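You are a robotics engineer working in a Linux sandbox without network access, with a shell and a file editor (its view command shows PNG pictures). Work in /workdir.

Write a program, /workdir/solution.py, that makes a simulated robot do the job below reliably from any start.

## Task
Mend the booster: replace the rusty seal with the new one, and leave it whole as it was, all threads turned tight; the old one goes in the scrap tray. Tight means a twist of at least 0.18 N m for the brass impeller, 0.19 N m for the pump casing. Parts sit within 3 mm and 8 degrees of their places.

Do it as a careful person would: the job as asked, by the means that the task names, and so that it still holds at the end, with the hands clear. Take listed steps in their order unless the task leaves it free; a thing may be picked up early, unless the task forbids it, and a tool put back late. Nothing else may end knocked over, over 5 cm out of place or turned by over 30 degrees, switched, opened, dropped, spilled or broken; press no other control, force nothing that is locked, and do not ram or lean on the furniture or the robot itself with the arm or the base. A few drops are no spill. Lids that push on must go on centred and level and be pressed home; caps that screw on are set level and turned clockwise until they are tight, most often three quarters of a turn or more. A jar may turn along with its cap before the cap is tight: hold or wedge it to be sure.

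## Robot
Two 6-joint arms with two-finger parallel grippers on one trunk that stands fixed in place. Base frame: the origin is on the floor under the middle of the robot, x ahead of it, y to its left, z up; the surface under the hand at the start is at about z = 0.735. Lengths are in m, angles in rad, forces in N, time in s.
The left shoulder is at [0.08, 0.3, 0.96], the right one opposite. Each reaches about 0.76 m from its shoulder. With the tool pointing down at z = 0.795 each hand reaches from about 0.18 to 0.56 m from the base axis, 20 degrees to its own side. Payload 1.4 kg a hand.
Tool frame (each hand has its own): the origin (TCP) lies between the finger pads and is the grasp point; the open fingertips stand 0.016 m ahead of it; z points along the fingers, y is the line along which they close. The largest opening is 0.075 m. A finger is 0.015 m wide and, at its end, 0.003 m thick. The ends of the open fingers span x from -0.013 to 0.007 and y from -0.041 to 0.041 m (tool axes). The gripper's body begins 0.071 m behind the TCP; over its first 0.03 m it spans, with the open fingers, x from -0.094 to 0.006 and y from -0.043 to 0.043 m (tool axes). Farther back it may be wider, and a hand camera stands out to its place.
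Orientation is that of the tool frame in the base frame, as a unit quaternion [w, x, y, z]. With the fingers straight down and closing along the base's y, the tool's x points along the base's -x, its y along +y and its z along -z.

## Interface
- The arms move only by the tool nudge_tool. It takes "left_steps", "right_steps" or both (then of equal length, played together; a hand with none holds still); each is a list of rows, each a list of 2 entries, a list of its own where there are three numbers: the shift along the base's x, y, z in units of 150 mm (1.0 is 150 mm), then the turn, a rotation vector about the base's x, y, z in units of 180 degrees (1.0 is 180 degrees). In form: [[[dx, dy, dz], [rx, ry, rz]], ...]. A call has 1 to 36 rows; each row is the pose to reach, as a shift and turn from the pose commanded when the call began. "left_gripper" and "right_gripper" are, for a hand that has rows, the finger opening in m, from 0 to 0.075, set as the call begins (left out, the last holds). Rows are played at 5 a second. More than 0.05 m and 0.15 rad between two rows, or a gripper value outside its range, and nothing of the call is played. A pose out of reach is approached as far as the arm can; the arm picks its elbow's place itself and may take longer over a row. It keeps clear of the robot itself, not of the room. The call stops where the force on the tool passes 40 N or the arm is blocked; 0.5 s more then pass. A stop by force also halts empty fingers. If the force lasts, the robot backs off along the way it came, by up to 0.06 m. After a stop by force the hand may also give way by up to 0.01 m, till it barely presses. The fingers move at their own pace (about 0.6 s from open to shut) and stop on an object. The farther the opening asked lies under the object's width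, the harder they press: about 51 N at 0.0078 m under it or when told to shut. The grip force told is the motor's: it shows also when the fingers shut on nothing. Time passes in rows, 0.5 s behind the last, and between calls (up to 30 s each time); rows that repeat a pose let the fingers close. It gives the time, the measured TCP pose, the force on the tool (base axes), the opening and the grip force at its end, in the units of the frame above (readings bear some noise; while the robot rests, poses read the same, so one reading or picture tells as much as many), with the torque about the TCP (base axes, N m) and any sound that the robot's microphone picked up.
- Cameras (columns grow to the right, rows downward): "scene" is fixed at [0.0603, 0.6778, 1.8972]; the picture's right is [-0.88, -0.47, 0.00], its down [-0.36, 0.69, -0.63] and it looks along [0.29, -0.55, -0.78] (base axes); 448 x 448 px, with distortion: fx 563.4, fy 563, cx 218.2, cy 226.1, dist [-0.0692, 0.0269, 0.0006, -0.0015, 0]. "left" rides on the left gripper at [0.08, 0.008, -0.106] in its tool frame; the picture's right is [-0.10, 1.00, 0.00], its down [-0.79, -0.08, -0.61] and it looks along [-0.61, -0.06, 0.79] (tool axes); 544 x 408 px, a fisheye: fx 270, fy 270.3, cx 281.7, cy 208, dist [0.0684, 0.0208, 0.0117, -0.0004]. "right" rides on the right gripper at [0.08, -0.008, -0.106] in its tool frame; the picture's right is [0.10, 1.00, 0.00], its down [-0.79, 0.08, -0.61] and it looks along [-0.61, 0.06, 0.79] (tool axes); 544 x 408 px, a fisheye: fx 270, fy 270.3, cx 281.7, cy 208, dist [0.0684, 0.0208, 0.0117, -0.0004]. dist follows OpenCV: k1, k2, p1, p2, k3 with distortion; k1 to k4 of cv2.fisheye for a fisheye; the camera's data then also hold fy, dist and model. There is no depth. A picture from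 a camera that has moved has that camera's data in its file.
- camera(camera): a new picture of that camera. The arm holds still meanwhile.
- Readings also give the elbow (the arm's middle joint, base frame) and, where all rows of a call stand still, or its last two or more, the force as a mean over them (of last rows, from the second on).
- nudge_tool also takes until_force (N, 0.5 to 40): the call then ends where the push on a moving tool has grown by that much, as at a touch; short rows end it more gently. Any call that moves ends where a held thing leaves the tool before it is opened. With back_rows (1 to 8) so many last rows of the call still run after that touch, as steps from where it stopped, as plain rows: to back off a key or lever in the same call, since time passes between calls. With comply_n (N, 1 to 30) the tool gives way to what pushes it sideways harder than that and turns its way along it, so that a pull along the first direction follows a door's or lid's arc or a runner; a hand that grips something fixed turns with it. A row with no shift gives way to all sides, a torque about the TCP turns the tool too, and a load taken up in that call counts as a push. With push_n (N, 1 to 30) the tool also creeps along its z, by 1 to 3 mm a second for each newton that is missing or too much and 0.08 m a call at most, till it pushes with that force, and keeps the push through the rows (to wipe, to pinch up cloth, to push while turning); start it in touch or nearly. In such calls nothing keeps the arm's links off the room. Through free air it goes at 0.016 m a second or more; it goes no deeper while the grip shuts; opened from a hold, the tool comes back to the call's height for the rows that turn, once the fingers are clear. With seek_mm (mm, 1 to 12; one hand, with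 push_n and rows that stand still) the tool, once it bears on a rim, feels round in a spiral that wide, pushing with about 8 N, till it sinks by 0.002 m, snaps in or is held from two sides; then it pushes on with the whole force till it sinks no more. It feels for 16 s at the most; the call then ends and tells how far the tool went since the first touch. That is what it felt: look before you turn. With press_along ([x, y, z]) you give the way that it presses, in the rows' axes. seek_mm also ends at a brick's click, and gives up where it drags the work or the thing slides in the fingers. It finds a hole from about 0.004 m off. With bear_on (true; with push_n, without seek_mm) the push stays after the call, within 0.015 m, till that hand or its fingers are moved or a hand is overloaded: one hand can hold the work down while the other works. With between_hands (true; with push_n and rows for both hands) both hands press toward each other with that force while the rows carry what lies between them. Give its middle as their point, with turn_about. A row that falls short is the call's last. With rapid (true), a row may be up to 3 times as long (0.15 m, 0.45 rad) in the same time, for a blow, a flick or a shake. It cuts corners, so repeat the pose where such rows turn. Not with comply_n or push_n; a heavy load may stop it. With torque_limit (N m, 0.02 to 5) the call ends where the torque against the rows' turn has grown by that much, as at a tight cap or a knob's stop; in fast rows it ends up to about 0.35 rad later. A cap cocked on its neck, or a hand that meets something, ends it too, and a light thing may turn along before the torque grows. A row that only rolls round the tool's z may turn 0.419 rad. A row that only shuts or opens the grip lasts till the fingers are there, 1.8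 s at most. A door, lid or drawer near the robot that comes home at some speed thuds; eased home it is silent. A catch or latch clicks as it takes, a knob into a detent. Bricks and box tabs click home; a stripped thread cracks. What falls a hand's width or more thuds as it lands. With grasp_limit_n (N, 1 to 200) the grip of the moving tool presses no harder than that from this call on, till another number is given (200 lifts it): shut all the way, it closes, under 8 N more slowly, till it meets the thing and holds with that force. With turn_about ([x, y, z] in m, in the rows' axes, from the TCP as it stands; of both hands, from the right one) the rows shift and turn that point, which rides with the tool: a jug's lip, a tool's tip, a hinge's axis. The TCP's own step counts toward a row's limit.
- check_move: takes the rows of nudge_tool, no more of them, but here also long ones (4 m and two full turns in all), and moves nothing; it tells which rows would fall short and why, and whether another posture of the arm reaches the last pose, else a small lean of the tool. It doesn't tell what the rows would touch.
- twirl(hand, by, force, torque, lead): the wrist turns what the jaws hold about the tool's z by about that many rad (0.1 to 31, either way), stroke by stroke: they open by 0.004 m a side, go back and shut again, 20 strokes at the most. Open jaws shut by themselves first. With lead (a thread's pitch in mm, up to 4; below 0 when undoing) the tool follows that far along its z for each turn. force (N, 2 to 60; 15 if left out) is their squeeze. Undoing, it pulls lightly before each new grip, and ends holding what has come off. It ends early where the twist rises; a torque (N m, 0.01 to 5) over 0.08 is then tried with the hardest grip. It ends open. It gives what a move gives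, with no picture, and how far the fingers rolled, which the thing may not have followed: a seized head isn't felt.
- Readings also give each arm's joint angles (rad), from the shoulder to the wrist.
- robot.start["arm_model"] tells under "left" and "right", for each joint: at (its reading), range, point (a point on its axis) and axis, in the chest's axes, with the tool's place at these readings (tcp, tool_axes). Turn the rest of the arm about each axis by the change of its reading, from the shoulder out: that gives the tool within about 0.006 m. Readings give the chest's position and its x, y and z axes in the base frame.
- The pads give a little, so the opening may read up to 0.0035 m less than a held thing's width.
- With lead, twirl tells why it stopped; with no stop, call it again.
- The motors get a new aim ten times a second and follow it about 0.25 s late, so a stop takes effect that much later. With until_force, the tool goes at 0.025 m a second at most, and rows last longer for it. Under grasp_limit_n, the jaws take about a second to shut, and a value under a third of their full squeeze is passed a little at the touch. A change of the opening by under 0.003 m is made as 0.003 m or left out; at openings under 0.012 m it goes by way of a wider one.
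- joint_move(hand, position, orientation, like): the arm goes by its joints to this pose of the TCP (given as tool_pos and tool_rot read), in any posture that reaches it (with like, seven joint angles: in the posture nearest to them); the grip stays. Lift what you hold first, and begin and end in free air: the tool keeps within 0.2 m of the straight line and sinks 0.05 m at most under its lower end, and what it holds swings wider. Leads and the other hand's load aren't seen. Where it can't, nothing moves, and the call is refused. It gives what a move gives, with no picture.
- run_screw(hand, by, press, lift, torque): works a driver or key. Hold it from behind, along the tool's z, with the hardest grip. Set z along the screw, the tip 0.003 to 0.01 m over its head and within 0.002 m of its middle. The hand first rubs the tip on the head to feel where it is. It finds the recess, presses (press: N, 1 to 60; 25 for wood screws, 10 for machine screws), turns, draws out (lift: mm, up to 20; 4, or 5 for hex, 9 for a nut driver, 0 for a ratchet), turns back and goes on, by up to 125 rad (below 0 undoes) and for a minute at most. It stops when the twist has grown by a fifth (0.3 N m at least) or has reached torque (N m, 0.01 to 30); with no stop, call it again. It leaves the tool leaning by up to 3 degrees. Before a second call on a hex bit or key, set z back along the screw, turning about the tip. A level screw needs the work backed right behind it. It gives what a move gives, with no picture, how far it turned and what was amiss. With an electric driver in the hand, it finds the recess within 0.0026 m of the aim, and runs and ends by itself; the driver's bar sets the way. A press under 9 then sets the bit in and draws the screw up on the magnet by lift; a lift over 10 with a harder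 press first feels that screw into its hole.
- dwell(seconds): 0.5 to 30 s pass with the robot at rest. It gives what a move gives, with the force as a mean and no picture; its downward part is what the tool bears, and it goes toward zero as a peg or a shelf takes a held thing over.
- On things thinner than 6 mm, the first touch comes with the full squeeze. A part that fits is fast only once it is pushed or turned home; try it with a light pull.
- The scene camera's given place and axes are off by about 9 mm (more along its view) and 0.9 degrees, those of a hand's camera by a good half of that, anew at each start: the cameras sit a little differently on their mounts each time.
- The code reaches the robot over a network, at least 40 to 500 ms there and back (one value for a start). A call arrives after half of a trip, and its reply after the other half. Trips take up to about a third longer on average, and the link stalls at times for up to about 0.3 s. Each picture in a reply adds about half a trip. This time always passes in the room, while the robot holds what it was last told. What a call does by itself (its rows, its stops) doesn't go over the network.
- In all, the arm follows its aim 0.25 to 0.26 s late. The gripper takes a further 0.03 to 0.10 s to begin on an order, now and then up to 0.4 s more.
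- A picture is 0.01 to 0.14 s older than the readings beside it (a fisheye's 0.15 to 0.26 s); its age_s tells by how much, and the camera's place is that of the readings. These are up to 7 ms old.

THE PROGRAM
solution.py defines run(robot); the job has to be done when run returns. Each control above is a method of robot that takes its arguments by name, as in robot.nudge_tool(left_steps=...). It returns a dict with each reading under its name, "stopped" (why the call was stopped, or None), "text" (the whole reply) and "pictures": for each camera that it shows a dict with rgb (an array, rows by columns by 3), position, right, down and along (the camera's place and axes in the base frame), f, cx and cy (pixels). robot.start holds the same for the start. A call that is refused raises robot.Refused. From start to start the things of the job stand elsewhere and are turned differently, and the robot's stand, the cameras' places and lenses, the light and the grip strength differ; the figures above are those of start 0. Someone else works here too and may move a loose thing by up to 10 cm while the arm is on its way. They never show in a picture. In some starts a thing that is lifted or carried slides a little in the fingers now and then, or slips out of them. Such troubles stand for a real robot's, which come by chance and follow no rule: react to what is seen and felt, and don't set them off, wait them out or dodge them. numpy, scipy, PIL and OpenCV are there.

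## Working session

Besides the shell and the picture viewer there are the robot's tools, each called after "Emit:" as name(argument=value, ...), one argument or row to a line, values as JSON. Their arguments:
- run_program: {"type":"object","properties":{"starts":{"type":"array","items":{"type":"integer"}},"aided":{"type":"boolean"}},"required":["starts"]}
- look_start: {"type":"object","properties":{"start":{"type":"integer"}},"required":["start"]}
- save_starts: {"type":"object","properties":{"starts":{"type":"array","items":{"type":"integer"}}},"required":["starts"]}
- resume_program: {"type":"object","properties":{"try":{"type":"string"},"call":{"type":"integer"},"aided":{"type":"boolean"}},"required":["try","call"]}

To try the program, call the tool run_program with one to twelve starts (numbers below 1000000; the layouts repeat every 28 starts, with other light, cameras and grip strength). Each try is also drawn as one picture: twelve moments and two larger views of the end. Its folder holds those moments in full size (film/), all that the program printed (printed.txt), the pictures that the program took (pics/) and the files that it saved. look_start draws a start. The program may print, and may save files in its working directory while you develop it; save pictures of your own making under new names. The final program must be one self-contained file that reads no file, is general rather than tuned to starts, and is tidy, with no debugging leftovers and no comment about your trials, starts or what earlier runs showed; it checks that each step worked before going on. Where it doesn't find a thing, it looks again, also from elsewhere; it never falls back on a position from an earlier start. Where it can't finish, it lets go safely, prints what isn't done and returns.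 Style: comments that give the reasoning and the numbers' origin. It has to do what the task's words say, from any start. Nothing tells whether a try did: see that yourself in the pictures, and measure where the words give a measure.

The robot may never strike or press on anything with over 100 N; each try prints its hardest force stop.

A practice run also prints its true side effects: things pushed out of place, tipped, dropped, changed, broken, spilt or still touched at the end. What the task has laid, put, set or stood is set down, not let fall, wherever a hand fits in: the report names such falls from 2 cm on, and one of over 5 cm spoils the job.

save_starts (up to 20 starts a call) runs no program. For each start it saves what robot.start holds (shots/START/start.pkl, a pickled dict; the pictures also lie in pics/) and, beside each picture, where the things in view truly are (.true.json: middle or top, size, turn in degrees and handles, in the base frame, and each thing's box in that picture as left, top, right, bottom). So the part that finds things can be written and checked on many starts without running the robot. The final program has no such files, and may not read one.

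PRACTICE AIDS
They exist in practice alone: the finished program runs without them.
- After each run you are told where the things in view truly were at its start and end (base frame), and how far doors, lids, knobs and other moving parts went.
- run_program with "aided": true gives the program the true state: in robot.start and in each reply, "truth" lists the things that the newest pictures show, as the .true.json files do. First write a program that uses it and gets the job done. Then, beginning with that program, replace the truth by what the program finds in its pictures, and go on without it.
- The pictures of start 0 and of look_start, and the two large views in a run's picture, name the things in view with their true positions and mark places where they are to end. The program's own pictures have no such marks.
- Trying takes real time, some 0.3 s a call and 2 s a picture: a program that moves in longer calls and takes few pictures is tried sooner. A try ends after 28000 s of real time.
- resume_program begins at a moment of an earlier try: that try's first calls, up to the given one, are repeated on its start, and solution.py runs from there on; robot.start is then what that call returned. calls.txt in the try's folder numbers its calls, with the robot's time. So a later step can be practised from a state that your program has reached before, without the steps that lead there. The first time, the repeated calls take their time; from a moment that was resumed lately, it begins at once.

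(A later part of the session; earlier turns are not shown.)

```bash
cd /workdir/dev; sed -n 268,315p p5_job.py; cat ../runs/023_start1/log.txt | cut -c1-230 | sed -n 1,140p
```

```text
        yaws = radial + (np.arange(-7, 8) * 0.2 if flats is None
                         else wrap(flats - radial, np.pi / 3) + np.arange(-1, 2) * np.pi / 3)
        return [(min(clearance(grasp_pose(point, yaw, tilt), part.opening, things), 0.025) - 0.008 * abs(yaw - radial),
                 yaw) for yaw in yaws]

    def can_stoop(self, arm, part, point, yaw, tilt):
        high = self.top() + part.grip_height + 0.015
        return arm.reaches(*(grasp_pose([*point[:2], z], yaw, tilt) for z in (point[2] - 0.005, high)))

    def plan_pick(self, part):
        """The arm, heading and tilt for picking a part up; best are those that also get it to the pump."""
        point = part.frame[:3, 3] + part.pick_height * UP
        things, options = self.obstacles(but=part), []
        for arm in self.arms:
            for tilt in TILTS:
                worth = 0.015 * self.serves_pump(arm, part, tilt) + 0.003 * (arm is self.worker)
                worth -= 0.01 * abs(tilt - self.tilt) + 0.01 * max(-arm.side * point[1], 0) / 0.1
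                options += [(room + worth, room, arm, yaw, tilt) for room, yaw in self.headings(
                    arm, part, point, tilt, things, yaw_of(part.frame) if part is self.casing else None)]
        for _, room, arm, yaw, tilt in sorted(options, key=lambda option: -option[0]):
            if room > -0.004 and self.can_stoop(arm, part, point, yaw, tilt):
                return arm, yaw, tilt
        raise Trouble(f"no hand gets at the {part.name}")

    def plan_spot(self, arm, tilt):
        """A free place near the pump for the held part, which leaves room for the hands at the others."""
        part, things = arm.part, self.obstacles(but=arm.part)
        places = (BOARD_Z + part.pick_height) * UP + grid([0.1, 0.36, 0], 0.02)
        cylinders = np.array(things)
        gaps = (np.linalg.norm(places[:, None, :2] - cylinders[:, :2], axis=-1) - cylinders[:, 2]).min(1) - part.radius
        order = np.argsort(np.linalg.norm(places[:, :2] - self.pump[:2, 3], axis=1) - 0.3 * arm.side * places[:, 1])
        for wanted in (0.022, 0.012, 0.004):
            for point in places[order][(gaps[order] > 2 * wanted) & (arm.side * places[order, 1] > 0)]:
                worth, yaw = max(self.headings(arm, part, point, tilt, things))
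                if (worth > wanted and self.leaves_room((*point[:2], part.radius, BOARD_Z + part.height), part, wanted)
                        and self.can_stoop(arm, part, point, yaw, tilt)):
                    return point, yaw
        raise Trouble(f"there is no room on the board for the {part.name}")

    def leaves_room(self, cylinder, part, wanted):
        """Whether the new seal, which is fetched first, can still be got at once this stands on the board."""
        seal = self.new
        if seal is part or seal.on_pump or seal.frame is None:
            return True
        point = seal.frame[:3, 3] + seal.grip_height * UP
        arm = self.left if point[1] > 0 else self.right
        return clearance(grasp_pose(point, arm.radial(point), TILTS[0]), seal.opening, [cylinder]) > wanted

   2    3.1 bearings left shift [-435.2 56.0 0.6] off [-0.1 -0.1 -0.1 -0.5 -1.2 1.1] wood [5.0581 0.5032 0.1696] [0.432, -0.05, 0.757]
   2    3.1 standing new seal True sh 0.67 c 0.76 [-52.4 121.2 747.4] [-0.0] err [-0.4 1.2 0.4] ttilt 0 tyaw -12.0
   5    9.7 bearings right shift [-436.4 47.2 2.0] off [0.1 -0.1 -0.1 -0.5 -0.4 -1.4] wood [5.1262 0.4859 0.1657] [0.432, -0.05, 0.757]
   5    9.7 tray True [ 0.0736 -0.2557  0.747 ] [0.502, -0.305, 0.759]
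   6   12.7 worker right [27.0] [-32.0 99.8]
   6   12.7 == take_off casing
   8   17.3   look r [4.9 -3.0 952.0] y99 sh 0.95/182 sur [3.7 -1.7 -1.6] [-0.7 0.2 -0.0] pump [0.0 0.0] [-0.0]
  10   20.7   look r [-0.5 0.4 945.0] y34 sh 0.96/204 sur [-1.8 0.2 -1.3] [0.3 -0.0 0.1] pump [0.0 0.0] [-0.0]
  12   24.1   look r [-0.9 1.4 948.8] y-32 sh 0.94/194 sur [-0.5 2.0 -0.4] [-0.2 -0.6 -0.4] pump [0.0 0.0] [-0.0]
  12   24.1   on_pump casing sh 0.75 c 0.87 [-0.8 0.2 840.4] [0.2 0.2] err [-0.7 0.3 0.4] ttilt 0 tyaw -90.0
  14   26.5   look r [-2.3 0.4 945.3] y-1 sh 0.98/168 sur [-1.9 1.1 -0.6] [0.2 -0.2 0.5] pump [0.0 0.0] [-0.0]
  15   29.6   settle 1 [0.2 -0.3 -0.3] [-0.0 -0.3 -0.1]
  21   35.7   lower True to 913.3 lag [3.1] [0.3 0.6 32.7] [-0.2 1.0 26.0] [0.5 0.4 17.7] [-0.3 -0.2 11.6] [-0.8 -0.2 3.4] [0.0 0.3 -0.9]
  22   38.1   grip True w 0.0396 pads-place [0.6 0.6 66.4]
  23   42.3   swing [101.2] made [101.6] lag [0.6] T -0.02 F [-6.9, -1.9, 0.2] w 0.0396 err [-2.7 3.5 -0.1] ttilt 0 tyaw 11.0
  27   50.0   look r [2.7 -2.1 912.6] y-20 sh 0.95/173 sur [1.7 -1.3 0.1] [-0.1 -0.0 -0.2] pump [0.0 0.0] [-0.0]
  29   56.3   settle 2 [0.6 -0.5 1.7] [0.1 -0.0 -0.1]
  30   58.5   grip True w 0.0396 pads-place [-1.6 -0.5 66.8]
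  31   63.3   swing [119.4] made [120.3] lag [1.1] T -0.05 F [-5.9, -1.9, -1.4] w 0.0396 err [-2.3 -0.7 -0.3] ttilt 0 tyaw 131.0
  35   71.0   look r [0.2 -1.4 913.3] y-19 sh 0.96/177 sur [0.3 -0.2 0.3] [0.0 0.0 0.0] pump [0.0 0.0] [-0.0]
  38   80.4   settle 3 [0.6 -0.5 0.6] [0.0 -0.1 0.1]
  39   82.8   grip True w 0.0396 pads-place [-0.9 -0.4 67.2]
  40   87.6   swing [119.2] made [119.7] lag [0.7] T -0.07 F [-5.2, -1.3, -0.9] w 0.0396 err [-1.9 -0.1 -0.3] ttilt 0 tyaw -109.0
  44   95.2   look r [-0.6 -0.1 914.6] y-19 sh 0.96/178 sur [0.3 0.4 0.0] [0.1 -0.0 -0.0] pump [0.0 0.0] [-0.0]
  45   98.4   settle 1 [0.4 -0.7 1.6] [0.1 -0.1 0.1]
  46  100.6   grip True w 0.0396 pads-place [-0.2 -0.9 67.7]
  47  105.4   swing [119.6] made [119.8] lag [0.4] T -0.05 F [-4.9, -1.7, -1.5] w 0.0396 err [-1.7 -1.1 -0.2] ttilt 0 tyaw 10.0
  51  113.1   look r [-1.5 -0.7 915.3] y-20 sh 0.96/178 sur [-0.3 -0.5 -0.5] [-0.0 0.1 -0.1] pump [0.0 0.0] [-0.0]
  52  116.3   settle 1 [-0.7 -0.5 -1.0] [-0.1 -0.1 0.1]
  53  118.5   grip True w 0.0396 pads-place [-0.1 -1.2 68.7]
  54  123.4   swing [119.8] made [120.4] lag [0.8] T -0.05 F [-1.6, 0.2, 0.4] w 0.0396 err [-2.1 -1.3 0.1] ttilt 0 tyaw 131.0
  58  131.0   look r [-0.7 -0.4 917.2] y-19 sh 0.95/178 sur [-0.0 0.1 0.3] [-0.0 -0.1 0.1] pump [0.0 0.0] [-0.0]
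  60  137.2   settle 2 [-0.2 0.8 1.3] [0.3 0.0 0.3]
  61  139.7   grip True w 0.0396 pads-place [-0.2 -1.5 66.6]
  62  144.5   swing [119.8] made [120.5] lag [0.7] T -0.09 F [-4.8, -1.1, -0.5] w 0.0396 err [-2.3 -2.1 -0.2] ttilt 0 tyaw -109.0
  64  147.3   free False [0.3]
  68  154.9   look r [0.2 -0.1 918.5] y-19 sh 0.96/175 sur [-0.1 -0.1 -0.4] [-0.0 0.1 -0.0] pump [0.0 0.0] [-0.0]
  71  164.2   settle 3 [0.9 0.4 1.7] [0.3 -0.2 0.1]
  72  166.6   grip True w 0.0396 pads-place [-0.7 -0.4 66.8]
  73  171.4   swing [118.9] made [118.9] lag [-0.2] T -0.07 F [-3.4, -0.4, -0.4] w 0.0396 err [-2.2 -0.1 -0.5] ttilt 1 tyaw 10.0
  74  173.0   free True [7.7]
  74  173.0   == lift_out right
  76  178.7     look r [-3.1 -4.8 960.7] y34 sh 0.96/214 sur [-0.0 -1.1 0.6] [0.2 0.3 0.2] pump [0.0 0.0] [-0.0] | LOAD [-4.4 -4.1 893.2] [1.5 0.3] sh 0.87 c 0.94 hold [27.2 1.2 67.8] err [0.5 1.1 1.2] ttilt 2 tyaw -55.0
  76  178.7   spot [-60.0 -160.0 815.0] [16.3]
  76  178.7   == put_down right  
  79  184.1     look r [-62.5 -159.9 846.4] y17 sh 0.92/182 sur [-0.5 0.9 1.2] [0.5 0.0 0.0] pump [0.0 0.0] [-0.0] | LOAD [-62.6 -159.0 779.0] [0.6 -0.1] sh 0.87 c 0.94 hold [27.3 1.2 67.7] err [-0.2 -1.1 2.0] ttilt 1 tyaw -73.0
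  86  191.4     lower False to 745.0 lag [4.5] [-2.1 0.2 28.0] [-1.4 0.4 22.7] [-0.7 -0.6 19.1] [-0.8 -0.2 13.2] [0.7 0.2 8.8] [1.1 0.2 4.7] [0.9 0.1 3.1]
  88  195.0 == take_off diffuser
  91  199.2   look r [4.4 -3.7 919.8] y33 sh 0.96/196 sur [1.1 -1.6 -0.7] [-0.5 0.0 -0.1] pump [0.0 0.0] [-0.0]
  93  200.4   look r [3.6 -2.1 918.6] y34 sh 0.96/195 sur [0.4 0.2 0.1] [0.0 0.0 0.0] pump [0.0 0.0] [-0.0]
  93  200.4   on_pump diffuser sh 0.80 c 0.80 [-0.1 -0.1 839.1] [0.1 0.4] err [-0.1 0.1 0.1] ttilt 0 tyaw -90.0
  95  206.7   settle 2 [0.0 -0.7 -0.1] [0.1 0.1 0.2]
 102  213.8   lower True to 877.3 lag [0.5] [1.3 1.2 42.8] [0.4 -0.4 35.0] [-0.9 0.9 25.6] [0.1 -0.6 18.2] [-0.0 -0.5 10.6] [-0.8 -0.9 2.6] [-0.8 -0.9 -2.5]
 103  216.4   grip True w 0.06 pads-place [-0.2 -0.5 31.0]
 103  216.4   == lift_out right
 105  221.2     look r [-2.0 -1.0 916.6] y34 sh 0.93/226 sur [-0.6 0.6 0.0] [0.0 0.0 0.2] pump [0.0 0.0] [-0.0] | LOAD [-3.2 -1.5 886.8] [0.7 0.6] sh 0.84 c 0.78 hold [12.0 0.4 33.3] err [-0.9 -0.3 0.8] ttilt 1 tyaw -90.0
 105  221.2   spot [-80.0 -280.0 780.0] [-5.1]
 105  221.2   == put_down right  
 107  226.2     look r [-76.8 -276.8 807.3] y-5 sh 0.56/161 sur [0.3 2.4 -0.8] [0.8 -0.4 0.0] pump [0.0 0.0] [-0.0] | LOAD [-77.2 -276.2 777.3] [-0.2 -0.5] sh 0.90 c 0.69 hold [11.9 0.3 33.6] err [-0.2 -2.4 0.3] ttilt 0 tyaw -129.
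 115  234.4     lower False to 745.0 lag [5.5] [-0.9 2.3 26.4] [-1.0 0.2 21.7] [-0.1 -0.9 16.0] [-0.4 -0.1 10.5] [0.4 -0.9 6.5] [0.5 0.4 2.4] [0.8 0.4 2.2] [0.7 0.2 1.9]
 117  238.2 == take_off impeller
 120  243.6   look r [-1.0 -2.6 909.9] y-32 sh 0.88/229 sur [-0.2 -0.9 0.9] [-1.0 0.2 -0.7] pump [0.0 0.0] [-0.0]
 120  243.6   on_pump impeller sh 0.69 c 0.99 [-0.1 0.1 859.1] [2.0 -2.1] err [0.1 -0.2 0.1] ttilt 0 tyaw -90.0
 123  253.0   settle 3 [-0.2 0.6 -1.5] [0.1 0.2 0.0]
 129  259.1   lower True to 872.3 lag [4.9] [1.3 0.8 38.6] [0.0 -0.2 31.0] [0.2 0.8 23.1] [-0.2 0.4 16.0] [-0.4 -0.8 7.2] [-0.7 -0.3 0.7]
 130  261.6   grip True w 0.0513 pads-place [-1.4 -0.7 6.3]
 131  266.9   swing [131.7] made [131.7] lag [-0.0] T -0.06 F [-3.2, -1.2, 0.2] w 0.0513 err [-3.1 -0.3 -0.9] ttilt 0 tyaw 42.0
 135  275.0   look r [1.1 -1.1 871.4] y-32 sh 0.89/228 sur [0.9 -0.0 -0.4] [-0.0 0.1 0.1] pump [0.0 0.0] [-0.0]
 138  284.4   settle 3 [0.9 0.5 -1.3] [0.1 -0.3 -0.0]
 139  287.2   grip True w 0.0501 pads-place [-0.5 -0.8 9.6]
 140  292.6   swing [131.9] made [132.0] lag [0.2] T -0.09 F [0.8, 2.4, 1.3] w 0.0501 err [-1.6 -0.9 -0.6] ttilt 0 tyaw 174.0
 144  300.9   look r [0.4 -0.1 872.1] y-32 sh 0.87/229 sur [-0.1 0.1 -0.1] [0.0 -0.1 -0.2] pump [0.0 0.0] [-0.0]
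 147  310.1   settle 3 [0.1 0.0 1.3] [0.3 0.1 -0.1]
 148  312.7   grip True w 0.0513 pads-place [-0.4 -1.1 6.2]
 149  317.9   swing [131.6] made [131.0] lag [-0.4] T -0.05 F [-2.4, 0.1, 0.0] w 0.0513 err [-2.4 -0.6 0.1] ttilt 0 tyaw -55.0
 153  326.0   look r [1.0 -0.2 872.8] y-32 sh 0.90/228 sur [0.0 -0.3 -0.2] [-0.0 0.0 0.1] pump [0.0 0.0] [-0.0]
 155  332.2   settle 2 [-0.0 -0.0 -0.5] [0.1 -0.1 0.0]
 156  335.0   grip True w 0.051 pads-place [0.3 -1.1 8.2]
 157  340.4   swing [131.9] made [132.1] lag [0.1] T -0.07 F [-4.1, -0.9, -0.4] w 0.051 err [-1.4 -1.2 -1.2] ttilt 0 tyaw 78.0
 161  348.9   look r [-0.6 -0.9 872.8] y-32 sh 0.90/228 sur [-0.2 0.3 -0.1] [-0.1 -0.0 -0.1] pump [0.0 0.0] [-0.0]
 164  358.1   settle 3 [-1.2 -0.5 -0.4] [-0.2 0.4 -0.3]
 165  360.9   grip True w 0.0504 pads-place [0.3 -1.1 9.6]
 166  366.4   swing [131.5] made [131.4] lag [0.1] T 0.0 F [4.2, 1.4, 1.2] w 0.0501 err [-1.6 -1.3 -0.1] ttilt 0 tyaw -154.0
 170  374.4   look r [0.4 -0.3 873.5] y-31 sh 0.90/226 sur [0.1 -0.3 0.3] [0.0 -0.0 0.0] pump [0.0 0.0] [-0.0]
 171  377.6   settle 1 [-0.4 -0.9 -0.1] [-0.0 0.0 0.5]
 172  380.4   grip True w 0.0513 pads-place [-0.6 -0.5 7.6]
 173  385.8   swing [132.1] made [132.1] lag [0.2] T -0.05 F [-7.7, -2.7, -0.4] w 0.0513 err [-1.2 -0.7 -1.2] ttilt 0 tyaw -22.0
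 177  393.9   look r [-0.2 -0.1 875.3] y-32 sh 0.88/227 sur [-0.5 0.9 -0.2] [0.0 -0.0 0.2] pump [0.0 0.0] [-0.0]
 180  403.2   settle 3 [-0.5 1.4 0.6] [0.1 0.3 -0.0]
 181  405.8   grip True w 0.0507 pads-place [0.9 -1.8 8.9]
 182  411.3   swing [131.9] made [132.1] lag [0.2] T 0.02 F [1.5, 0.6, -0.4] w 0.0504 err [-2.8 0.3 -0.7] ttilt 0 tyaw 112.0
 186  419.6   look r [0.2 0.2 873.8] y-31 sh 0.90/227 sur [0.3 -0.7 0.1] [-0.1 0.0 -0.1] pump [0.0 0.0] [-0.0]
 188  425.8   settle 2 [-0.2 0.5 -1.1] [0.4 0.2 0.0]
 189  428.4   grip True w 0.051 pads-place [-0.6 -0.7 7.3]
 190  433.7   swing [131.8] made [131.7] lag [-0.1] T -0.05 F [-3.4, -1.4, 0.0] w 0.051 err [-2.2 0.2 -1.2] ttilt 0 tyaw -117.0
 192  436.5   free False [0.3]
 196  444.8   look r [0.1 -0.2 875.1] y-32 sh 0.85/229 sur [0.1 -0.1 -0.2] [0.1 0.0 -0.1] pump [0.0 0.0] [-0.0]
 199  454.0   settle 3 [-0.7 -0.6 -0.7] [-0.2 0.3 0.4]
 200  456.6   grip True w 0.051 pads-place [-0.9 -0.9 8.6]
 201  462.0   swing [132.0] made [131.9] lag [-0.2] T -0.05 F [-2.4, -1.5, -0.1] w 0.051 err [-2.4 -1.1 -0.9] ttilt 1 tyaw 15.0
 202  463.7   free True [6.1]
 202  463.7   == lift_out right
 204  468.8     look r [-0.4 -4.4 888.2] y35 sh 0.94/244 sur [0.3 -1.6 0.2] [0.2 0.3 0.6] pump [0.0 0.0] [-0.0] | LOAD [0.2 -3.4 879.9] [1.3 0.1] sh 0.74 c 0.63 hold [0.7 0.4 15.0] err [-0.7 -0.4 0.9] ttilt 1 tyaw -50.0
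 204  468.8   spot [60.0 -120.0 761.0] [62.7]
 204  468.8   == put_down right  
 207  473.3     look r [59.2 -121.6 789.1] y63 sh 0.94/201 sur [1.1 0.4 1.9] [0.2 0.0 0.1] pump [0.0 0.0] [-0.0] | LOAD [59.9 -119.4 780.2] [0.2 -0.2] sh 0.83 c 0.63 hold [-0.1 0.4 16.0] err [0.9 -1.4 0.2] ttilt 1 tyaw -22.0
 214  480.6     lower False to 749.6 lag [4.8] [-0.1 1.1 24.2] [0.6 0.7 20.3] [0.1 0.3 15.5] [-1.4 -0.1 9.3] [-2.5 -1.3 3.8] [-1.4 -0.6 2.5] [2.5 0.6 2.2]
 216  483.8 == take_off rusty seal
 219  488.4   look r [-0.4 0.6 903.2] y34 sh 0.96/257 sur [-1.0 -0.3 -1.5] [-0.1 -0.2 0.1] pump [0.0 0.0] [-0.0]
 221  489.6   look r [-0.7 0.4 901.2] y34 sh 0.96/259 sur [0.2 -0.6 -0.5] [-0.1 0.1 0.1] pump [0.0 0.0] [-0.0]
 221  489.6   on_pump rusty seal sh 0.55 c 0.88 [1.1 1.1 838.2] [-0.2 -0.5] err [1.0 1.0 -0.8] ttilt 0 tyaw -90.0
 227  495.9   lower True to 862.3 lag [3.4] [1.0 -0.1 37.0] [-0.7 -0.0 29.9] [0.4 0.4 22.5] [0.4 -0.2 14.3] [-0.7 -0.8 6.6] [0.7 0.3 -0.7]
 228  498.5   grip True w 0.0252 pads-place [0.7 0.0 16.6]
 228  498.5   == lift_out right
 230  503.3     look r [-0.8 -0.2 896.8] y34 sh 0.96/261 sur [-0.4 0.6 -0.3] [0.1 0.1 -0.1] pump [0.0 0.0] [-0.0] | LOAD [-2.4 -1.1 881.1] [-0.8 -0.8] sh 0.68 c 0.78 hold [6.7 0.2 20.3] err [-1.5 -1.2 1.1] ttilt 1 tyaw -91.0
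 233  508.0   look r [74.7 -251.2 903.1] y0 sh 0.98/150 sur [-1.6 1.6 2.1] [0.7 -0.6 0.3] pump [0.0 0.0] [-0.0] | LOAD [72.4 -250.9 887.6] [-0.2 -0.6] sh 0.56 c 0.90 hold [6.9 0.2 20.0] err [-1.7 -2.0 0.6] ttilt 1 tyaw -125.0
 233  508.0   tray True [ 0.0695 -0.2555  0.747 ] [0.502, -0.305, 0.759]
 233  508.0   == put_down right  
 235  510.1     look r [76.1 -254.4 797.2] y-0 sh 0.98/83 sur [2.0 -0.0 -0.8] [-0.1 0.0 -0.0] pump [0.0 0.0] [-0.0] | LOAD [74.1 -254.1 781.5] [-0.6 0.1] sh 0.63 c 0.83 hold [6.7 0.2 20.3] err [-0.0 -2.1 0.5] ttilt 1 tyaw -125.0
 243  518.4     lower False to 749.0 lag [6.8] [0.4 -0.3 27.3] [-0.5 0.2 23.0] [-3.4 -0.2 16.3] [-0.8 -0.5 11.8] [0.5 -0.5 7.4] [2.4 0.5 2.9] [2.8 -0.3 2.6] [2.6 -0.2 2.4]
 245  521.6 == put_on new seal
 245  521.6   == pick new seal
 245  521.6     plan_pick left [-36.0 27.0]
 249  530.3     look l [-52.0 123.5 907.2] y-36 sh 0.95/344 sur [-0.3 1.4 -0.2] [0.4 -0.0 0.2] pump [0.0 0.0] [-0.0]
 249  530.3     standing new seal True sh 0.51 c 0.85 [-52.9 121.1 747.5] [-0.0] err [-0.9 1.1 0.5] ttilt 0 tyaw -12.0
 251  532.3     look l [-49.0 120.6 793.7] y-36 sh 0.85/278 sur [0.2 -0.8 -1.3] [0.1 -0.1 -0.3] pump [0.0 0.0] [-0.0]
 251  532.3     standing new seal True sh 0.68 c 0.91 [-52.8 120.6 746.5] [-0.0] err [-0.8 0.6 -0.5] ttilt 0 tyaw -12.0
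 253  538.6     settle 2 [-0.5 0.4 -0.3] [0.1 0.2 0.0]
 257  542.6     lower True to 769.3 lag [0.6] [-0.5 -1.5 23.0] [-0.5 0.9 15.6] [-1.3 1.3 7.8] [-0.9 1.0 0.9]
 258  545.4     grip True w 0.0249 pads-place [1.3 -0.4 19.0]
 258  545.4   == insert left
 261  550.4     look l [0.2 0.7 903.1] y-43 sh 0.95/271 sur [0.9 0.2 -1.1] [0.2 0.2 0.2] pump [0.0 0.0] [-0.0] | LOAD [-0.6 1.1 883.7] [-0.7 0.7] sh 0.65 c 1.00 hold [7.4 -0.3 23.9] err [0.3 -0.8 -0.3] ttilt 1 tyaw -19.0
 264  560.1     settle 3 [-0.3 0.9 1.2] [0.2 -0.2 -0.0]
 265  561.1     lower True to 876.0 lag [-1.1] [0.7 -0.4 0.8]
 266  561.1     look l [1.3 -1.7 896.1] y-43 sh 0.95/265 sur [-0.5 -0.8 -0.1] [0.1 0.1 -0.3] pump [0.0 0.0] [-0.0] | LOAD [0.4 -1.3 876.6] [-0.2 0.0] sh 0.68 c 1.00 hold [7.3 -0.2 24.1] err [0.4 -1.3 -0.4] ttilt 1 tyaw -20.0
 280  575.4     lower True to 866.0 lag [2.1] [0.4 -0.3 7.8] [0.8 0.0 6.8] [-0.5 0.8 4.3] [-0.7 0.3 4.2] [-0.5 0.5 4.2] [0.7 -1.6 3.8] [0.6 0.1 1.5] [0.6 0.2 1.0] [0.1 0.3 -0.2]
 281  576.4     lower True to 864.0 lag [3.0] [-0.2 0.4 0.7]
 282  576.4     look l [0.7 -0.6 884.4] y-43 sh 0.94/261 sur [-0.0 -0.6 0.2] [-0.0 -0.1 -0.1] pump [0.0 0.0] [-0.0] | LOAD [-0.2 -0.1 865.0] [-0.3 -0.1] sh 0.66 c 1.00 hold [7.3 -0.1 24.1] err [-0.2 -1.1 0.0] ttilt 1 tyaw -20.0
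 293  587.7     lower True to 854.0 lag [1.9] [-0.1 0.0 5.6] [-0.1 -0.7 4.3] [0.1 -0.5 4.4] [0.6 -0.4 2.6] [0.5 -0.4 2.7] [0.7 -0.2 2.6] [0.5 -0.3 2.6] [0.6 -0.7 1.7] [0.6 -0.4 -0.0]
 301  595.8     lower False to 835.0 lag [10.7] [0.7 -0.2 17.1] [0.7 -0.6 15.6] [0.8 -0.7 12.7] [0.8 -0.4 9.9] [0.6 -0.6 7.3] [0.6 0.0 5.3] [0.9 -0.1 3.9] [0.8 -0.3 3.8]
```

```bash
cd /workdir/dev; cat ../runs/023_start1/log.txt | cut -c1-200 | sed -n 141,400p | grep -v settle
```

```text
 302  595.8     look l [1.4 -0.9 858.5] y-43 sh 0.94/230 sur [-0.2 -0.3 0.3] [0.0 -0.0 0.1] pump [0.0 0.0] [-0.0] | LOAD [1.6 -1.6 838.5] [0.7 -0.5] sh 0.42 c 0.50 hold [6.3 -0.1 25.1] err [1.7 -1.7 -
 305  599.7   look l [-0.1 1.7 886.6] y-43 sh 0.93/266 sur [0.1 0.3 -0.4] [0.0 0.2 0.0] pump [0.0 0.0] [-0.0]
 305  599.7   on_pump new seal sh 0.45 c 0.50 [-0.8 1.0 840.3] [-0.7 1.2] err [-0.9 1.2 1.3] ttilt 0 tyaw -20.0
 305  599.7 == put_on impeller
 305  599.7   == pick impeller
 305  599.7     plan_pick right [74.3 27.0]
 309  609.6     look r [60.1 -124.2 908.6] y73 sh 0.95/341 sur [0.4 -2.5 1.3] [-0.4 0.6 -0.7] pump [0.0 0.0] [-0.0]
 309  609.6     standing impeller True sh 0.83 c 0.94 [63.2 -119.5 746.1] [-0.0] err [0.2 -0.5 -0.9] ttilt 0 tyaw -22.0
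 311  611.7     look r [62.9 -119.5 788.1] y74 sh 0.93/232 sur [1.2 0.6 -0.6] [0.0 -0.2 0.3] pump [0.0 0.0] [-0.0]
 311  611.7     standing impeller True sh 0.88 c 0.94 [62.3 -121.0 747.6] [-0.0] err [-0.7 -2.0 0.6] ttilt 0 tyaw -22.0
 316  619.0     lower True to 766.9 lag [3.1] [1.2 1.6 17.6] [2.1 -0.4 10.9] [0.6 -0.1 3.2] [-0.4 -0.5 0.3]
 317  621.6     grip True w 0.051 pads-place [-0.0 -0.6 13.2]
 317  621.6   == insert right
 320  627.2     look r [-3.4 1.2 896.0] y34 sh 0.95/244 sur [-1.4 0.5 -1.3] [-0.3 0.2 0.1] pump [0.0 0.0] [-0.0] | LOAD [-2.9 2.1 882.2] [-0.1 -0.3] sh 0.80 c 0.86 hold [3.3 0.4 19.7] err [0.0 0.1 0.2
 326  639.7     lower True to 876.0 lag [-0.6] [0.8 -0.1 4.1] [0.3 -0.3 2.4] [0.7 -0.2 0.3]
 327  639.7     look r [-0.3 -1.1 889.7] y34 sh 0.95/239 sur [-0.4 -0.1 -0.4] [0.0 -0.1 -0.0] pump [0.0 0.0] [-0.0] | LOAD [0.6 0.2 875.6] [0.4 -0.7] sh 0.78 c 0.87 hold [2.9 0.6 20.3] err [0.7 1.2 -0
 335  648.1     lower True to 866.0 lag [-0.0] [0.3 0.7 9.6] [0.1 0.7 9.5] [-0.6 0.4 8.4] [-0.1 0.5 8.0] [-0.1 0.1 6.5] [0.2 -0.1 5.1] [-0.4 0.1 2.8] [0.6 -0.1 0.3]
 338  651.1     lower False to 858.8 lag [5.3] [0.9 0.4 4.9] [0.7 0.6 4.0] [0.7 0.7 3.8]
 339  651.1     look r [0.2 -0.1 877.1] y34 sh 0.95/221 sur [0.5 0.4 0.5] [-0.0 0.1 0.1] pump [0.0 0.0] [-0.0] | LOAD [-0.2 -0.3 863.5] [0.4 0.2] sh 0.79 c 0.88 hold [4.5 0.3 19.0] err [-0.2 -0.2 0.5]
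 339  651.1   == screw_on right
 340  655.5     swing [-65.9] made [-65.3] lag [0.5] T 0.07 F [-6.0, -4.6, 0.5] w 0.0507 err [0.5 -2.0 1.2] ttilt 0 tyaw -129.0
 342  658.7     free False [0.6]
 346  666.8     look r [0.9 0.7 874.7] y100 sh 0.93/251 sur [1.4 0.9 0.7] [-0.1 0.1 0.1] pump [0.0 0.0] [-0.0]
 348  672.6     grip True w 0.0504 pads-place [-0.1 -0.4 6.2]
 349  679.9     swing [-131.9] made [-131.6] lag [0.4] T 0.07 F [-3.8, -4.4, 1.1] w 0.0501 err [0.9 0.1 0.6] ttilt 0 tyaw 102.0
 353  688.0     look r [-0.6 0.4 875.5] y100 sh 0.93/249 sur [-0.1 -0.3 0.1] [-0.0 0.0 -0.0] pump [0.0 0.0] [-0.0]
 356  696.9     grip True w 0.051 pads-place [-0.2 0.3 9.1]
 357  704.1     swing [-131.6] made [-131.2] lag [0.3] T 0.06 F [-5.3, -5.2, 0.0] w 0.051 err [0.0 0.0 -0.3] ttilt 0 tyaw -29.0
 361  712.2     look r [-0.1 -0.0 874.6] y100 sh 0.93/250 sur [0.4 -0.1 -0.1] [0.1 0.2 0.1] pump [0.0 0.0] [-0.0]
 364  721.0     grip True w 0.0507 pads-place [0.1 1.7 8.2]
 365  728.2     swing [-131.9] made [-131.5] lag [0.5] T 0.07 F [-4.1, -4.9, -0.3] w 0.0504 err [2.1 -1.3 0.6] ttilt 0 tyaw -163.0
 369  736.3     look r [-1.0 0.4 873.0] y100 sh 0.91/254 sur [-0.3 -0.3 -0.6] [0.0 -0.2 -0.2] pump [0.0 0.0] [-0.0]
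 371  742.1     grip True w 0.051 pads-place [-0.1 -0.2 7.3]
 372  749.3     swing [-132.0] made [-131.7] lag [0.5] T 0.07 F [-2.2, -2.2, 0.7] w 0.051 err [0.9 -1.1 0.0] ttilt 0 tyaw 66.0
 376  757.4     look r [-0.9 1.5 873.3] y100 sh 0.92/249 sur [-0.3 0.4 0.3] [-0.1 0.0 0.2] pump [0.0 0.0] [-0.0]
 378  763.2     grip True w 0.0513 pads-place [-0.3 -0.8 7.9]
 379  770.4     swing [-131.9] made [-131.1] lag [0.9] T 0.03 F [-0.8, -1.2, -0.2] w 0.0513 err [0.6 -1.3 0.6] ttilt 0 tyaw -66.0
 383  778.6     look r [-0.4 -0.0 872.2] y100 sh 0.90/256 sur [0.0 0.1 0.1] [0.1 -0.1 0.0] pump [0.0 0.0] [-0.0]
 386  787.5     grip True w 0.0498 pads-place [-0.1 0.2 7.5]
 387  794.7     swing [-131.6] made [-130.6] lag [0.9] T 0.06 F [-2.7, -2.0, 0.3] w 0.0498 err [0.6 -0.7 0.2] ttilt 0 tyaw 164.0
 391  802.7     look r [-0.5 0.4 872.2] y100 sh 0.91/255 sur [0.0 0.1 0.0] [-0.0 -0.1 -0.1] pump [0.0 0.0] [-0.0]
 394  811.8     grip True w 0.0513 pads-place [-0.4 -0.0 6.0]
 395  819.0     swing [-131.6] made [-131.6] lag [0.1] T 0.03 F [-1.9, -2.4, -0.9] w 0.0513 err [-0.4 -0.2 0.8] ttilt 0 tyaw 33.0
 399  827.0     look r [-0.2 -0.9 871.7] y100 sh 0.91/259 sur [0.8 -0.5 -0.1] [0.0 0.3 -0.2] pump [0.0 0.0] [-0.0]
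 401  833.0     grip True w 0.051 pads-place [0.4 -0.2 7.0]
 402  835.9     swing [-43.9] made [-43.4] lag [0.7] T 0.06 F [0.2, 1.0, 1.8] w 0.051 err [1.2 0.3 0.4] ttilt 0 tyaw -10.0
 403  842.7     swing [-34.4] made [-34.6] lag [0.5] T 0.02 F [1.8, 0.7, 0.5] w 0.051 err [1.1 0.7 0.5] ttilt 0 tyaw -45.0
 404  851.9     swing [-34.4] made [-32.6] lag [2.3] T 0.27 F [-0.2, -1.1, 0.2] w 0.051 err [1.3 0.2 0.6] ttilt 0 tyaw -78.0
 405  858.2         STOP stopped in row 15 (right hand): the torque grew by the amount asked; the commanded pose is now the measured on
 405  858.2     swing [-21.5] made [-15.6] lag [0.0] T -0.01 F [0.4, -0.1, -0.6] w 0.0513 err [1.2 -0.4 1.0] ttilt 0 tyaw -84.0
 406  859.4       swing [-1.3] made [-0.2] lag [1.0] T 0.16 F [0.3, -1.2, 0.0] w 0.0513 err [1.0 -0.1 0.9] ttilt 0 tyaw -84.0
 407  860.6       swing [-1.3] made [-0.5] lag [1.7] T 0.23 F [0.1, -1.0, 0.2] w 0.0513 err [1.0 -0.2 0.9] ttilt 0 tyaw -84.0
 408  861.9       swing [-1.3] made [-1.6] lag [1.4] T 0.31 F [-3.2, -4.7, 0.2] w 0.0513 err [2.0 -0.7 0.9] ttilt 0 tyaw -84.0
 409  863.1       swing [-1.3] made [-1.3] lag [1.3] T 0.26 F [-0.7, -2.3, 0.4] w 0.051 err [2.2 -0.7 1.1] ttilt 0 tyaw -84.0
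 410  864.3       swing [-1.3] made [-1.2] lag [1.4] T 0.22 F [-0.8, -1.4, 0.0] w 0.051 err [2.9 -1.0 0.8] ttilt 0 tyaw -84.0
 411  865.5       swing [-1.3] made [-1.6] lag [1.1] T 0.16 F [1.0, 0.1, 0.8] w 0.0507 err [3.4 -1.3 0.9] ttilt 0 tyaw -84.0
 411  865.5     TIGHT False 0.16
 415  873.7     look r [-1.0 0.3 870.0] y100 sh 0.91/258 sur [0.1 -1.0 -0.7] [-0.1 0.0 0.2] pump [0.0 0.0] [-0.0]
 418  882.7     grip True w 0.0513 pads-place [0.9 -0.6 6.6]
 419  883.9         STOP stopped in row 3 (right hand): the torque grew by the amount asked; the commanded pose is now the measured one
 419  883.9     swing [-34.4] made [-0.2] lag [0.0] T -0.04 F [-0.9, -0.5, -0.4] w 0.0513 err [-0.1 0.3 -0.2] ttilt 0 tyaw -84.0
 420  885.1       swing [-1.3] made [-0.1] lag [1.1] T 0.17 F [3.2, 0.7, 1.0] w 0.0513 err [-0.2 0.3 0.0] ttilt 0 tyaw -84.0
 421  886.4       swing [-1.3] made [-0.3] lag [2.1] T 0.42 F [5.9, 1.2, 0.7] w 0.0513 err [-1.0 1.4 0.4] ttilt 0 tyaw -85.0
 422  887.5       swing [-1.3] made [-0.9] lag [2.4] T 0.35 F [0.8, 0.0, -0.6] w 0.0513 err [-0.1 0.2 0.2] ttilt 0 tyaw -85.0
 423  888.8       swing [-1.3] made [-1.7] lag [2.0] T 0.29 F [1.6, 0.2, -0.5] w 0.0513 err [-0.7 0.3 0.3] ttilt 0 tyaw -85.0
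 424  890.0       swing [-1.3] made [-1.1] lag [2.1] T 0.31 F [1.9, -1.2, 0.7] w 0.0513 err [-0.1 -0.3 0.3] ttilt 0 tyaw -85.0
 425  891.2       swing [-1.3] made [-1.5] lag [1.9] T 0.46 F [0.4, -1.3, 0.5] w 0.0513 err [-0.5 -0.1 0.3] ttilt 0 tyaw -85.0
 426  892.6       swing [-1.3] made [-1.9] lag [1.3] T 0.26 F [5.1, 0.4, 0.4] w 0.0513 err [-0.2 0.1 0.7] ttilt 0 tyaw -85.0
 426  892.6     TIGHT False 0.26
 427  895.8         STOP stopped in row 13 (right hand): the torque grew by the amount asked; the commanded pose is now the measured on
 427  895.8     swing [-34.4] made [-11.5] lag [0.0] T 0.03 F [-0.1, -0.5, 0.3] w 0.0498 err [1.1 4.8 0.6] ttilt 0 tyaw -85.0
 428  897.0       swing [-1.3] made [-0.2] lag [1.1] T 0.17 F [2.7, 0.5, 1.9] w 0.0498 err [1.4 4.5 0.6] ttilt 0 tyaw -85.0
 429  898.2       swing [-1.3] made [-0.2] lag [2.1] T 0.25 F [1.4, -1.0, 1.1] w 0.0498 err [0.9 5.2 0.5] ttilt 0 tyaw -85.0
 430  899.4       swing [-1.3] made [-0.6] lag [2.8] T 0.45 F [1.1, -0.4, 0.7] w 0.0498 err [1.1 5.2 0.4] ttilt 0 tyaw -86.0
 431  900.6       swing [-1.3] made [-0.7] lag [3.4] T 0.54 F [1.4, -1.2, -0.3] w 0.0498 err [1.1 5.6 0.4] ttilt 0 tyaw -86.0
 431  900.6     TIGHT True 0.54
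 435  904.6   look r [-0.8 2.9 902.3] y79 sh 0.93/221 sur [-1.4 0.6 0.7] [0.2 -0.4 -0.2] pump [0.0 0.0] [-0.0]
 435  904.6   on_pump impeller sh 0.79 c 0.88 [0.1 0.9 859.0] [-0.0 -0.6] err [0.1 0.8 0.0] ttilt 0 tyaw -86.0
 435  904.6 == put_on diffuser
 435  904.6   == pick diffuser
 435  904.6     plan_pick right [-5.1 27.0]
 438  909.9     look r [-81.8 -278.1 912.1] y-4 sh 0.96/207 sur [-3.2 2.2 -0.3] [0.6 -0.8 0.5] pump [0.0 0.0] [-0.0]
 438  909.9     standing diffuser True sh 0.94 c 0.87 [-77.1 -279.9 745.4] [-0.0] err [0.9 -1.9 -1.6] ttilt 0 tyaw -129.0
 440  911.8     look r [-73.3 -281.3 822.0] y-5 sh 0.55/172 sur [1.7 -0.8 -0.4] [0.0 0.1 -0.2] pump [0.0 0.0] [-0.0]
 440  911.8     standing diffuser True sh 0.90 c 0.89 [-77.7 -280.4 746.4] [-0.0] err [0.3 -2.4 -0.6] ttilt 0 tyaw -129.0
 448  924.1     lower True to 784.7 lag [2.2] [1.8 -0.5 34.6] [0.2 -0.3 27.8] [-1.2 0.2 20.2] [1.2 0.3 12.7] [-0.8 0.0 5.3] [0.4 0.4 1.0]
 449  926.9     grip True w 0.06 pads-place [0.1 0.0 33.7]
 449  926.9   == insert right
 452  933.1     look r [-1.1 -4.4 923.8] y33 sh 0.94/227 sur [-0.2 -1.6 -0.2] [-0.6 0.5 -0.2] pump [0.0 0.0] [-0.0] | LOAD [-2.8 -5.1 890.5] [1.1 0.8] sh 0.83 c 0.71 hold [13.8 0.6 36.3] err [-0.3 0.2
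 457  943.0     lower False to 877.0 lag [0.7] [0.9 0.6 9.9] [-1.1 -1.0 3.1] [0.3 0.6 3.5]
 458  943.0     look r [0.7 2.0 914.0] y34 sh 0.92/216 sur [-0.6 1.1 0.2] [0.0 0.1 0.3] pump [0.0 0.0] [-0.0] | LOAD [-0.3 1.6 880.8] [-0.2 -0.2] sh 0.88 c 0.69 hold [13.9 0.5 36.1] err [-0.4 -0.5 0.8
 470  955.4     lower True to 867.0 lag [-0.2] [-0.5 -0.2 12.6] [-0.7 -0.3 11.0] [-0.7 -0.3 11.1] [-0.4 -0.3 8.1] [2.4 1.6 8.9] [-0.1 -0.2 4.5] [-0.5 -0.2 3.4] [-0.1 0.0 2.7] [0.1 0.5 1.0]
 476  961.4     lower True to 853.0 lag [3.3] [0.2 0.7 13.7] [-0.1 0.8 12.0] [-0.5 -0.1 8.7] [-0.6 -0.1 5.3] [-0.1 0.1 2.5] [0.7 0.5 1.0]
 477  961.4     look r [2.0 1.3 887.1] y34 sh 0.95/184 sur [0.1 0.3 -0.1] [-0.0 -0.0 0.0] pump [0.0 0.0] [-0.0] | LOAD [1.0 0.8 853.8] [0.2 0.1] sh 0.89 c 0.61 hold [13.9 0.4 36.3] err [0.0 -0.2 0.8] 
 486  970.7     lower True to 843.0 lag [0.6] [0.5 0.4 9.9] [-0.4 -0.4 8.3] [0.0 -0.3 5.9] [0.5 -0.5 4.9] [0.4 -0.5 5.0] [0.0 -0.1 4.8] [-0.8 -0.6 3.0] [-0.5 -0.2 2.5] [-0.9 0.0 0.1]
 489  973.7     lower False to 835.0 lag [6.1] [0.1 -0.2 5.9] [0.5 -0.0 4.7] [0.5 -0.0 4.6]
 490  973.7     look r [1.7 0.5 873.2] y34 sh 0.95/180 sur [0.1 0.1 0.3] [-0.1 0.1 0.0] pump [0.0 0.0] [-0.0] | LOAD [0.7 0.0 839.8] [0.4 0.2] sh 0.77 c 0.48 hold [13.8 0.4 36.5] err [-0.1 0.1 0.8] tt
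 493  977.9   look r [1.7 -0.3 916.9] y34 sh 0.96/195 sur [0.2 -0.7 -0.6] [0.0 -0.0 -0.1] pump [0.0 0.0] [-0.0]
 493  977.9   on_pump diffuser sh 0.78 c 0.82 [0.3 -0.3 839.5] [0.3 0.4] err [-0.6 -0.2 0.5] ttilt 0 tyaw -90.0
 493  977.9 == put_on casing
 493  977.9   == pick casing
 493  977.9     plan_pick right [16.5 27.0]
 496  981.6     look r [-63.7 -160.2 924.5] y16 sh 0.96/287 sur [-1.8 0.7 1.6] [0.3 -0.2 0.0] pump [0.0 0.0] [-0.0]
 496  981.6     standing casing True sh 0.83 c 0.93 [-56.8 -158.9 745.5] [17.0] err [1.2 0.1 -1.5] ttilt 0 tyaw -73.0
 498  983.5     look r [-54.9 -160.1 843.8] y17 sh 0.91/239 sur [1.3 -0.2 -0.3] [-0.0 -0.1 -0.1] pump [0.0 0.0] [-0.0]
 498  983.5     standing casing True sh 0.84 c 0.97 [-57.7 -159.4 747.0] [16.3] err [0.3 -0.4 0.0] ttilt 0 tyaw -73.0
 504  991.9     lower True to 820.3 lag [2.1] [2.0 1.4 23.3] [0.8 -0.9 15.2] [0.5 0.2 8.6] [0.1 0.1 1.3] [-0.2 -0.3 -0.4]
 505  994.3     grip True w 0.0396 pads-place [-0.4 -0.6 66.9]
 505  994.3   == insert right
 508  999.7     look r [-3.3 -4.7 963.3] y34 sh 0.96/212 sur [-0.6 -0.7 -0.9] [-0.2 0.2 -0.1] pump [0.0 0.0] [-0.0] | LOAD [-4.4 -4.9 897.2] [0.6 0.5] sh 0.86 c 0.91 hold [27.8 0.6 66.0] err [0.0 0.4 
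 517 1015.8     lower True to 885.0 lag [-3.2] [1.3 0.9 16.2] [-2.1 -1.4 9.7] [-0.1 -0.0 9.0] [-0.6 0.5 4.6] [0.3 0.6 3.2] [0.0 0.2 -0.8]
 518 1015.8     look r [0.1 0.4 950.2] y34 sh 0.96/200 sur [-0.2 0.6 -0.1] [-0.1 0.1 0.1] pump [0.0 0.0] [-0.0] | LOAD [-0.3 0.8 884.2] [0.0 -0.0] sh 0.87 c 0.93 hold [27.8 0.7 66.0] err [0.7 0.7 1.2]
 528 1026.2     lower True to 875.0 lag [-3.2] [0.2 0.1 9.3] [0.2 0.1 7.5] [-0.0 -0.0 5.4] [0.6 -1.0 2.9] [0.2 0.1 2.9] [1.4 0.3 2.1] [0.9 0.1 2.1] [0.5 0.3 2.0] [-1.0 -0.6 -0.7]
 540 1038.3     lower False to 842.0 lag [4.6] [-3.1 -1.8 20.2] [-3.0 -1.9 17.5] [-2.3 -2.5 15.1] [-3.2 -1.7 12.4] [-2.1 -1.4 11.2] [-2.4 -1.0 8.8] [-2.1 -0.5 5.9] [0.6 1.4 4.2] [0.6 1.4 4.1]
 541 1038.3     look r [0.7 0.3 912.4] y34 sh 0.96/189 sur [0.4 -0.2 0.3] [-0.0 -0.0 0.0] pump [0.0 0.0] [-0.0] | LOAD [0.8 1.2 846.3] [-0.3 -0.4] sh 0.75 c 0.86 hold [27.9 0.7 66.0] err [0.6 1.0 0.3]
 541 1038.3   == screw_on right
 542 1043.2     swing [-66.4] made [-65.5] lag [1.0] T 0.06 F [-2.4, -1.5, -0.1] w 0.0396 err [1.1 -1.8 1.0] ttilt 0 tyaw -121.0
 544 1046.5     free False [0.5]
 548 1054.1     look r [1.1 -0.8 917.5] y88 sh 0.93/161 sur [1.1 0.5 0.4] [-0.2 0.1 0.0] pump [0.0 0.0] [-0.0]
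 552 1065.5     grip True w 0.0396 pads-place [-0.3 1.2 69.7]
 553 1072.2     swing [-120.3] made [-119.3] lag [0.8] T 0.05 F [-0.1, -1.3, 0.4] w 0.0396 err [-0.9 -0.1 0.6] ttilt 0 tyaw 119.0
 557 1079.8     look r [-2.7 1.4 916.7] y89 sh 0.93/158 sur [-1.5 2.3 0.1] [0.1 -0.4 0.2] pump [0.0 0.0] [-0.0]
 561 1091.5     grip True w 0.0396 pads-place [-1.4 0.1 67.7]
 562 1098.3     swing [-121.0] made [-121.1] lag [-0.1] T 0.01 F [-3.5, -4.2, -1.2] w 0.0396 err [-4.6 2.6 0.4] ttilt 0 tyaw -3.0
 566 1105.9     look r [-1.8 0.6 916.3] y88 sh 0.94/157 sur [-0.6 0.9 -0.0] [-0.1 -0.1 -0.0] pump [0.0 0.0] [-0.0]
 570 1117.7     grip True w 0.0396 pads-place [-3.2 -0.8 66.7]
 571 1124.3     swing [-120.1] made [-120.1] lag [0.2] T 0.06 F [-8.1, -7.5, -3.2] w 0.0396 err [-7.7 2.9 0.5] ttilt 0 tyaw -124.0
 575 1132.0     look r [-1.4 -0.0 915.0] y88 sh 0.94/154 sur [-0.8 1.0 -0.0] [0.0 -0.2 -0.1] pump [0.0 0.0] [-0.0]
 577 1137.4     grip True w 0.0396 pads-place [-3.1 -1.6 66.8]
 578 1144.0     swing [-120.3] made [-120.2] lag [0.2] T 0.02 F [-4.3, -2.9, 0.7] w 0.0396 err [-7.2 2.5 0.7] ttilt 0 tyaw 117.0
 582 1151.6     look r [-3.4 0.5 914.0] y87 sh 0.95/154 sur [-2.6 0.7 0.2] [0.0 -0.3 -0.3] pump [-1.7 -0.1] [-0.3]
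 586 1163.1     grip True w 0.0396 pads-place [-3.8 0.6 67.8]
 587 1169.7     swing [-119.9] made [-119.3] lag [0.4] T 0.07 F [0.8, 0.6, 0.6] w 0.0396 err [-11.9 4.3 0.7] ttilt 0 tyaw -2.0
 591 1178.2     look r [-4.2 2.8 913.1] y89 sh 0.94/154 sur [-1.6 1.9 -0.0] [0.1 -0.5 0.1] pump [-1.7 -0.1] [-0.3]
 595 1189.6     grip True w 0.0399 pads-place [-5.3 -0.4 67.5]
 596 1198.2     swing [-34.4] made [-32.4] lag [2.2] T 0.18 F [-3.4, -0.7, 0.2] w 0.0399 err [-5.8 -2.8 0.1] ttilt 0 tyaw -34.0
 597 1205.7         STOP stopped in row 23 (right hand): the torque grew by the amount asked; the commanded pose is now the measured on
 597 1205.7     swing [-34.4] made [-21.6] lag [0.0] T -0.1 F [-0.3, 0.5, 0.2] w 0.0396 err [-9.6 -2.3 0.2] ttilt 0 tyaw -56.0
 598 1206.9       swing [-1.3] made [-0.1] lag [1.2] T 0.25 F [-0.5, -1.0, 1.0] w 0.0396 err [-10.2 -1.0 -0.3] ttilt 0 tyaw -56.0
 599 1208.2       swing [-1.3] made [-0.1] lag [2.4] T 0.38 F [1.6, -0.2, 0.3] w 0.0396 err [-9.9 -1.4 0.0] ttilt 0 tyaw -56.0
 600 1209.4       swing [-1.3] made [-0.2] lag [3.5] T 0.68 F [-0.9, -1.7, 0.7] w 0.0396 err [-10.1 -1.2 -0.1] ttilt 0 tyaw -56.0
 600 1209.4     TIGHT True 0.68
 604 1213.6   look r [-6.4 -4.5 941.9] y34 sh 0.95/217 sur [5.0 -6.9 -1.2] [0.0 1.1 -0.1] pump [0.1 0.2] [-0.2]
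 604 1213.6   on_pump casing sh 0.67 c 0.87 [-0.2 0.6 840.3] [-0.3 -0.0] err [-1.4 0.6 0.3] ttilt 0 tyaw -56.0
 606 1218.5 END
```

```bash
cd /workdir/runs; for s in 2 4 6; do echo == $s; tail -22 023_start$s/log.txt | cut -c1-260 | grep -v 'File\|\^\^\|~~'; done; ls 023_start6 023_start6/film
```

```text
== 2
    try: r=f(self,*a,**k)
    self.travel(arm, raised(target, 0.03) @ inv(arm.hold))
    arm.go(raised(target, max(high + 0.005 - apply(target, PADS)[2], 0)), target, grip=grip)
    stop = self.play(rows[1:] + rows[-1:], grip)
    try: r=f(self,*a,**k)
    return self.send(commands, grip, **options)
    raise Slipped
<run_path>.Slipped

 100  227.0 END
== 4
    try: r=f(self,*a,**k)
    self.travel(arm, centred(max(self.top(), part.ledges[0]) + 0.013) @ inv(arm.hold))
    arm.go(raised(start, rise), step=0.015)
    stop = self.play(rows[1:] + rows[-1:], grip)
    try: r=f(self,*a,**k)
    return self.send(commands, grip, **options)
    raise Slipped
<run_path>.Slipped

 306  725.9 END
== 6
    try: r=f(self,*a,**k)
    self.travel(arm, raised(target, 0.03) @ inv(arm.hold))
    arm.go(raised(target, max(high + 0.005 - apply(target, PADS)[2], 0)), target, grip=grip)
    stop = self.play(rows[1:] + rows[-1:], grip)
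    try: r=f(self,*a,**k)
    return self.send(commands, grip, **options)
    raise Slipped
<run_path>.Slipped

 195  435.5 END
023_start6:
calls.txt
film
film.png
log.txt
pics
printed.txt
replies.pkl
solution.py

023_start6/film:
00_0s.png
01_26s.png
02_53s.png
03_71s.png
04_98s.png
05_121s.png
06_153s.png
07_192s.png
08_245s.png
09_292s.png
10_366s.png
11_436s.png
```

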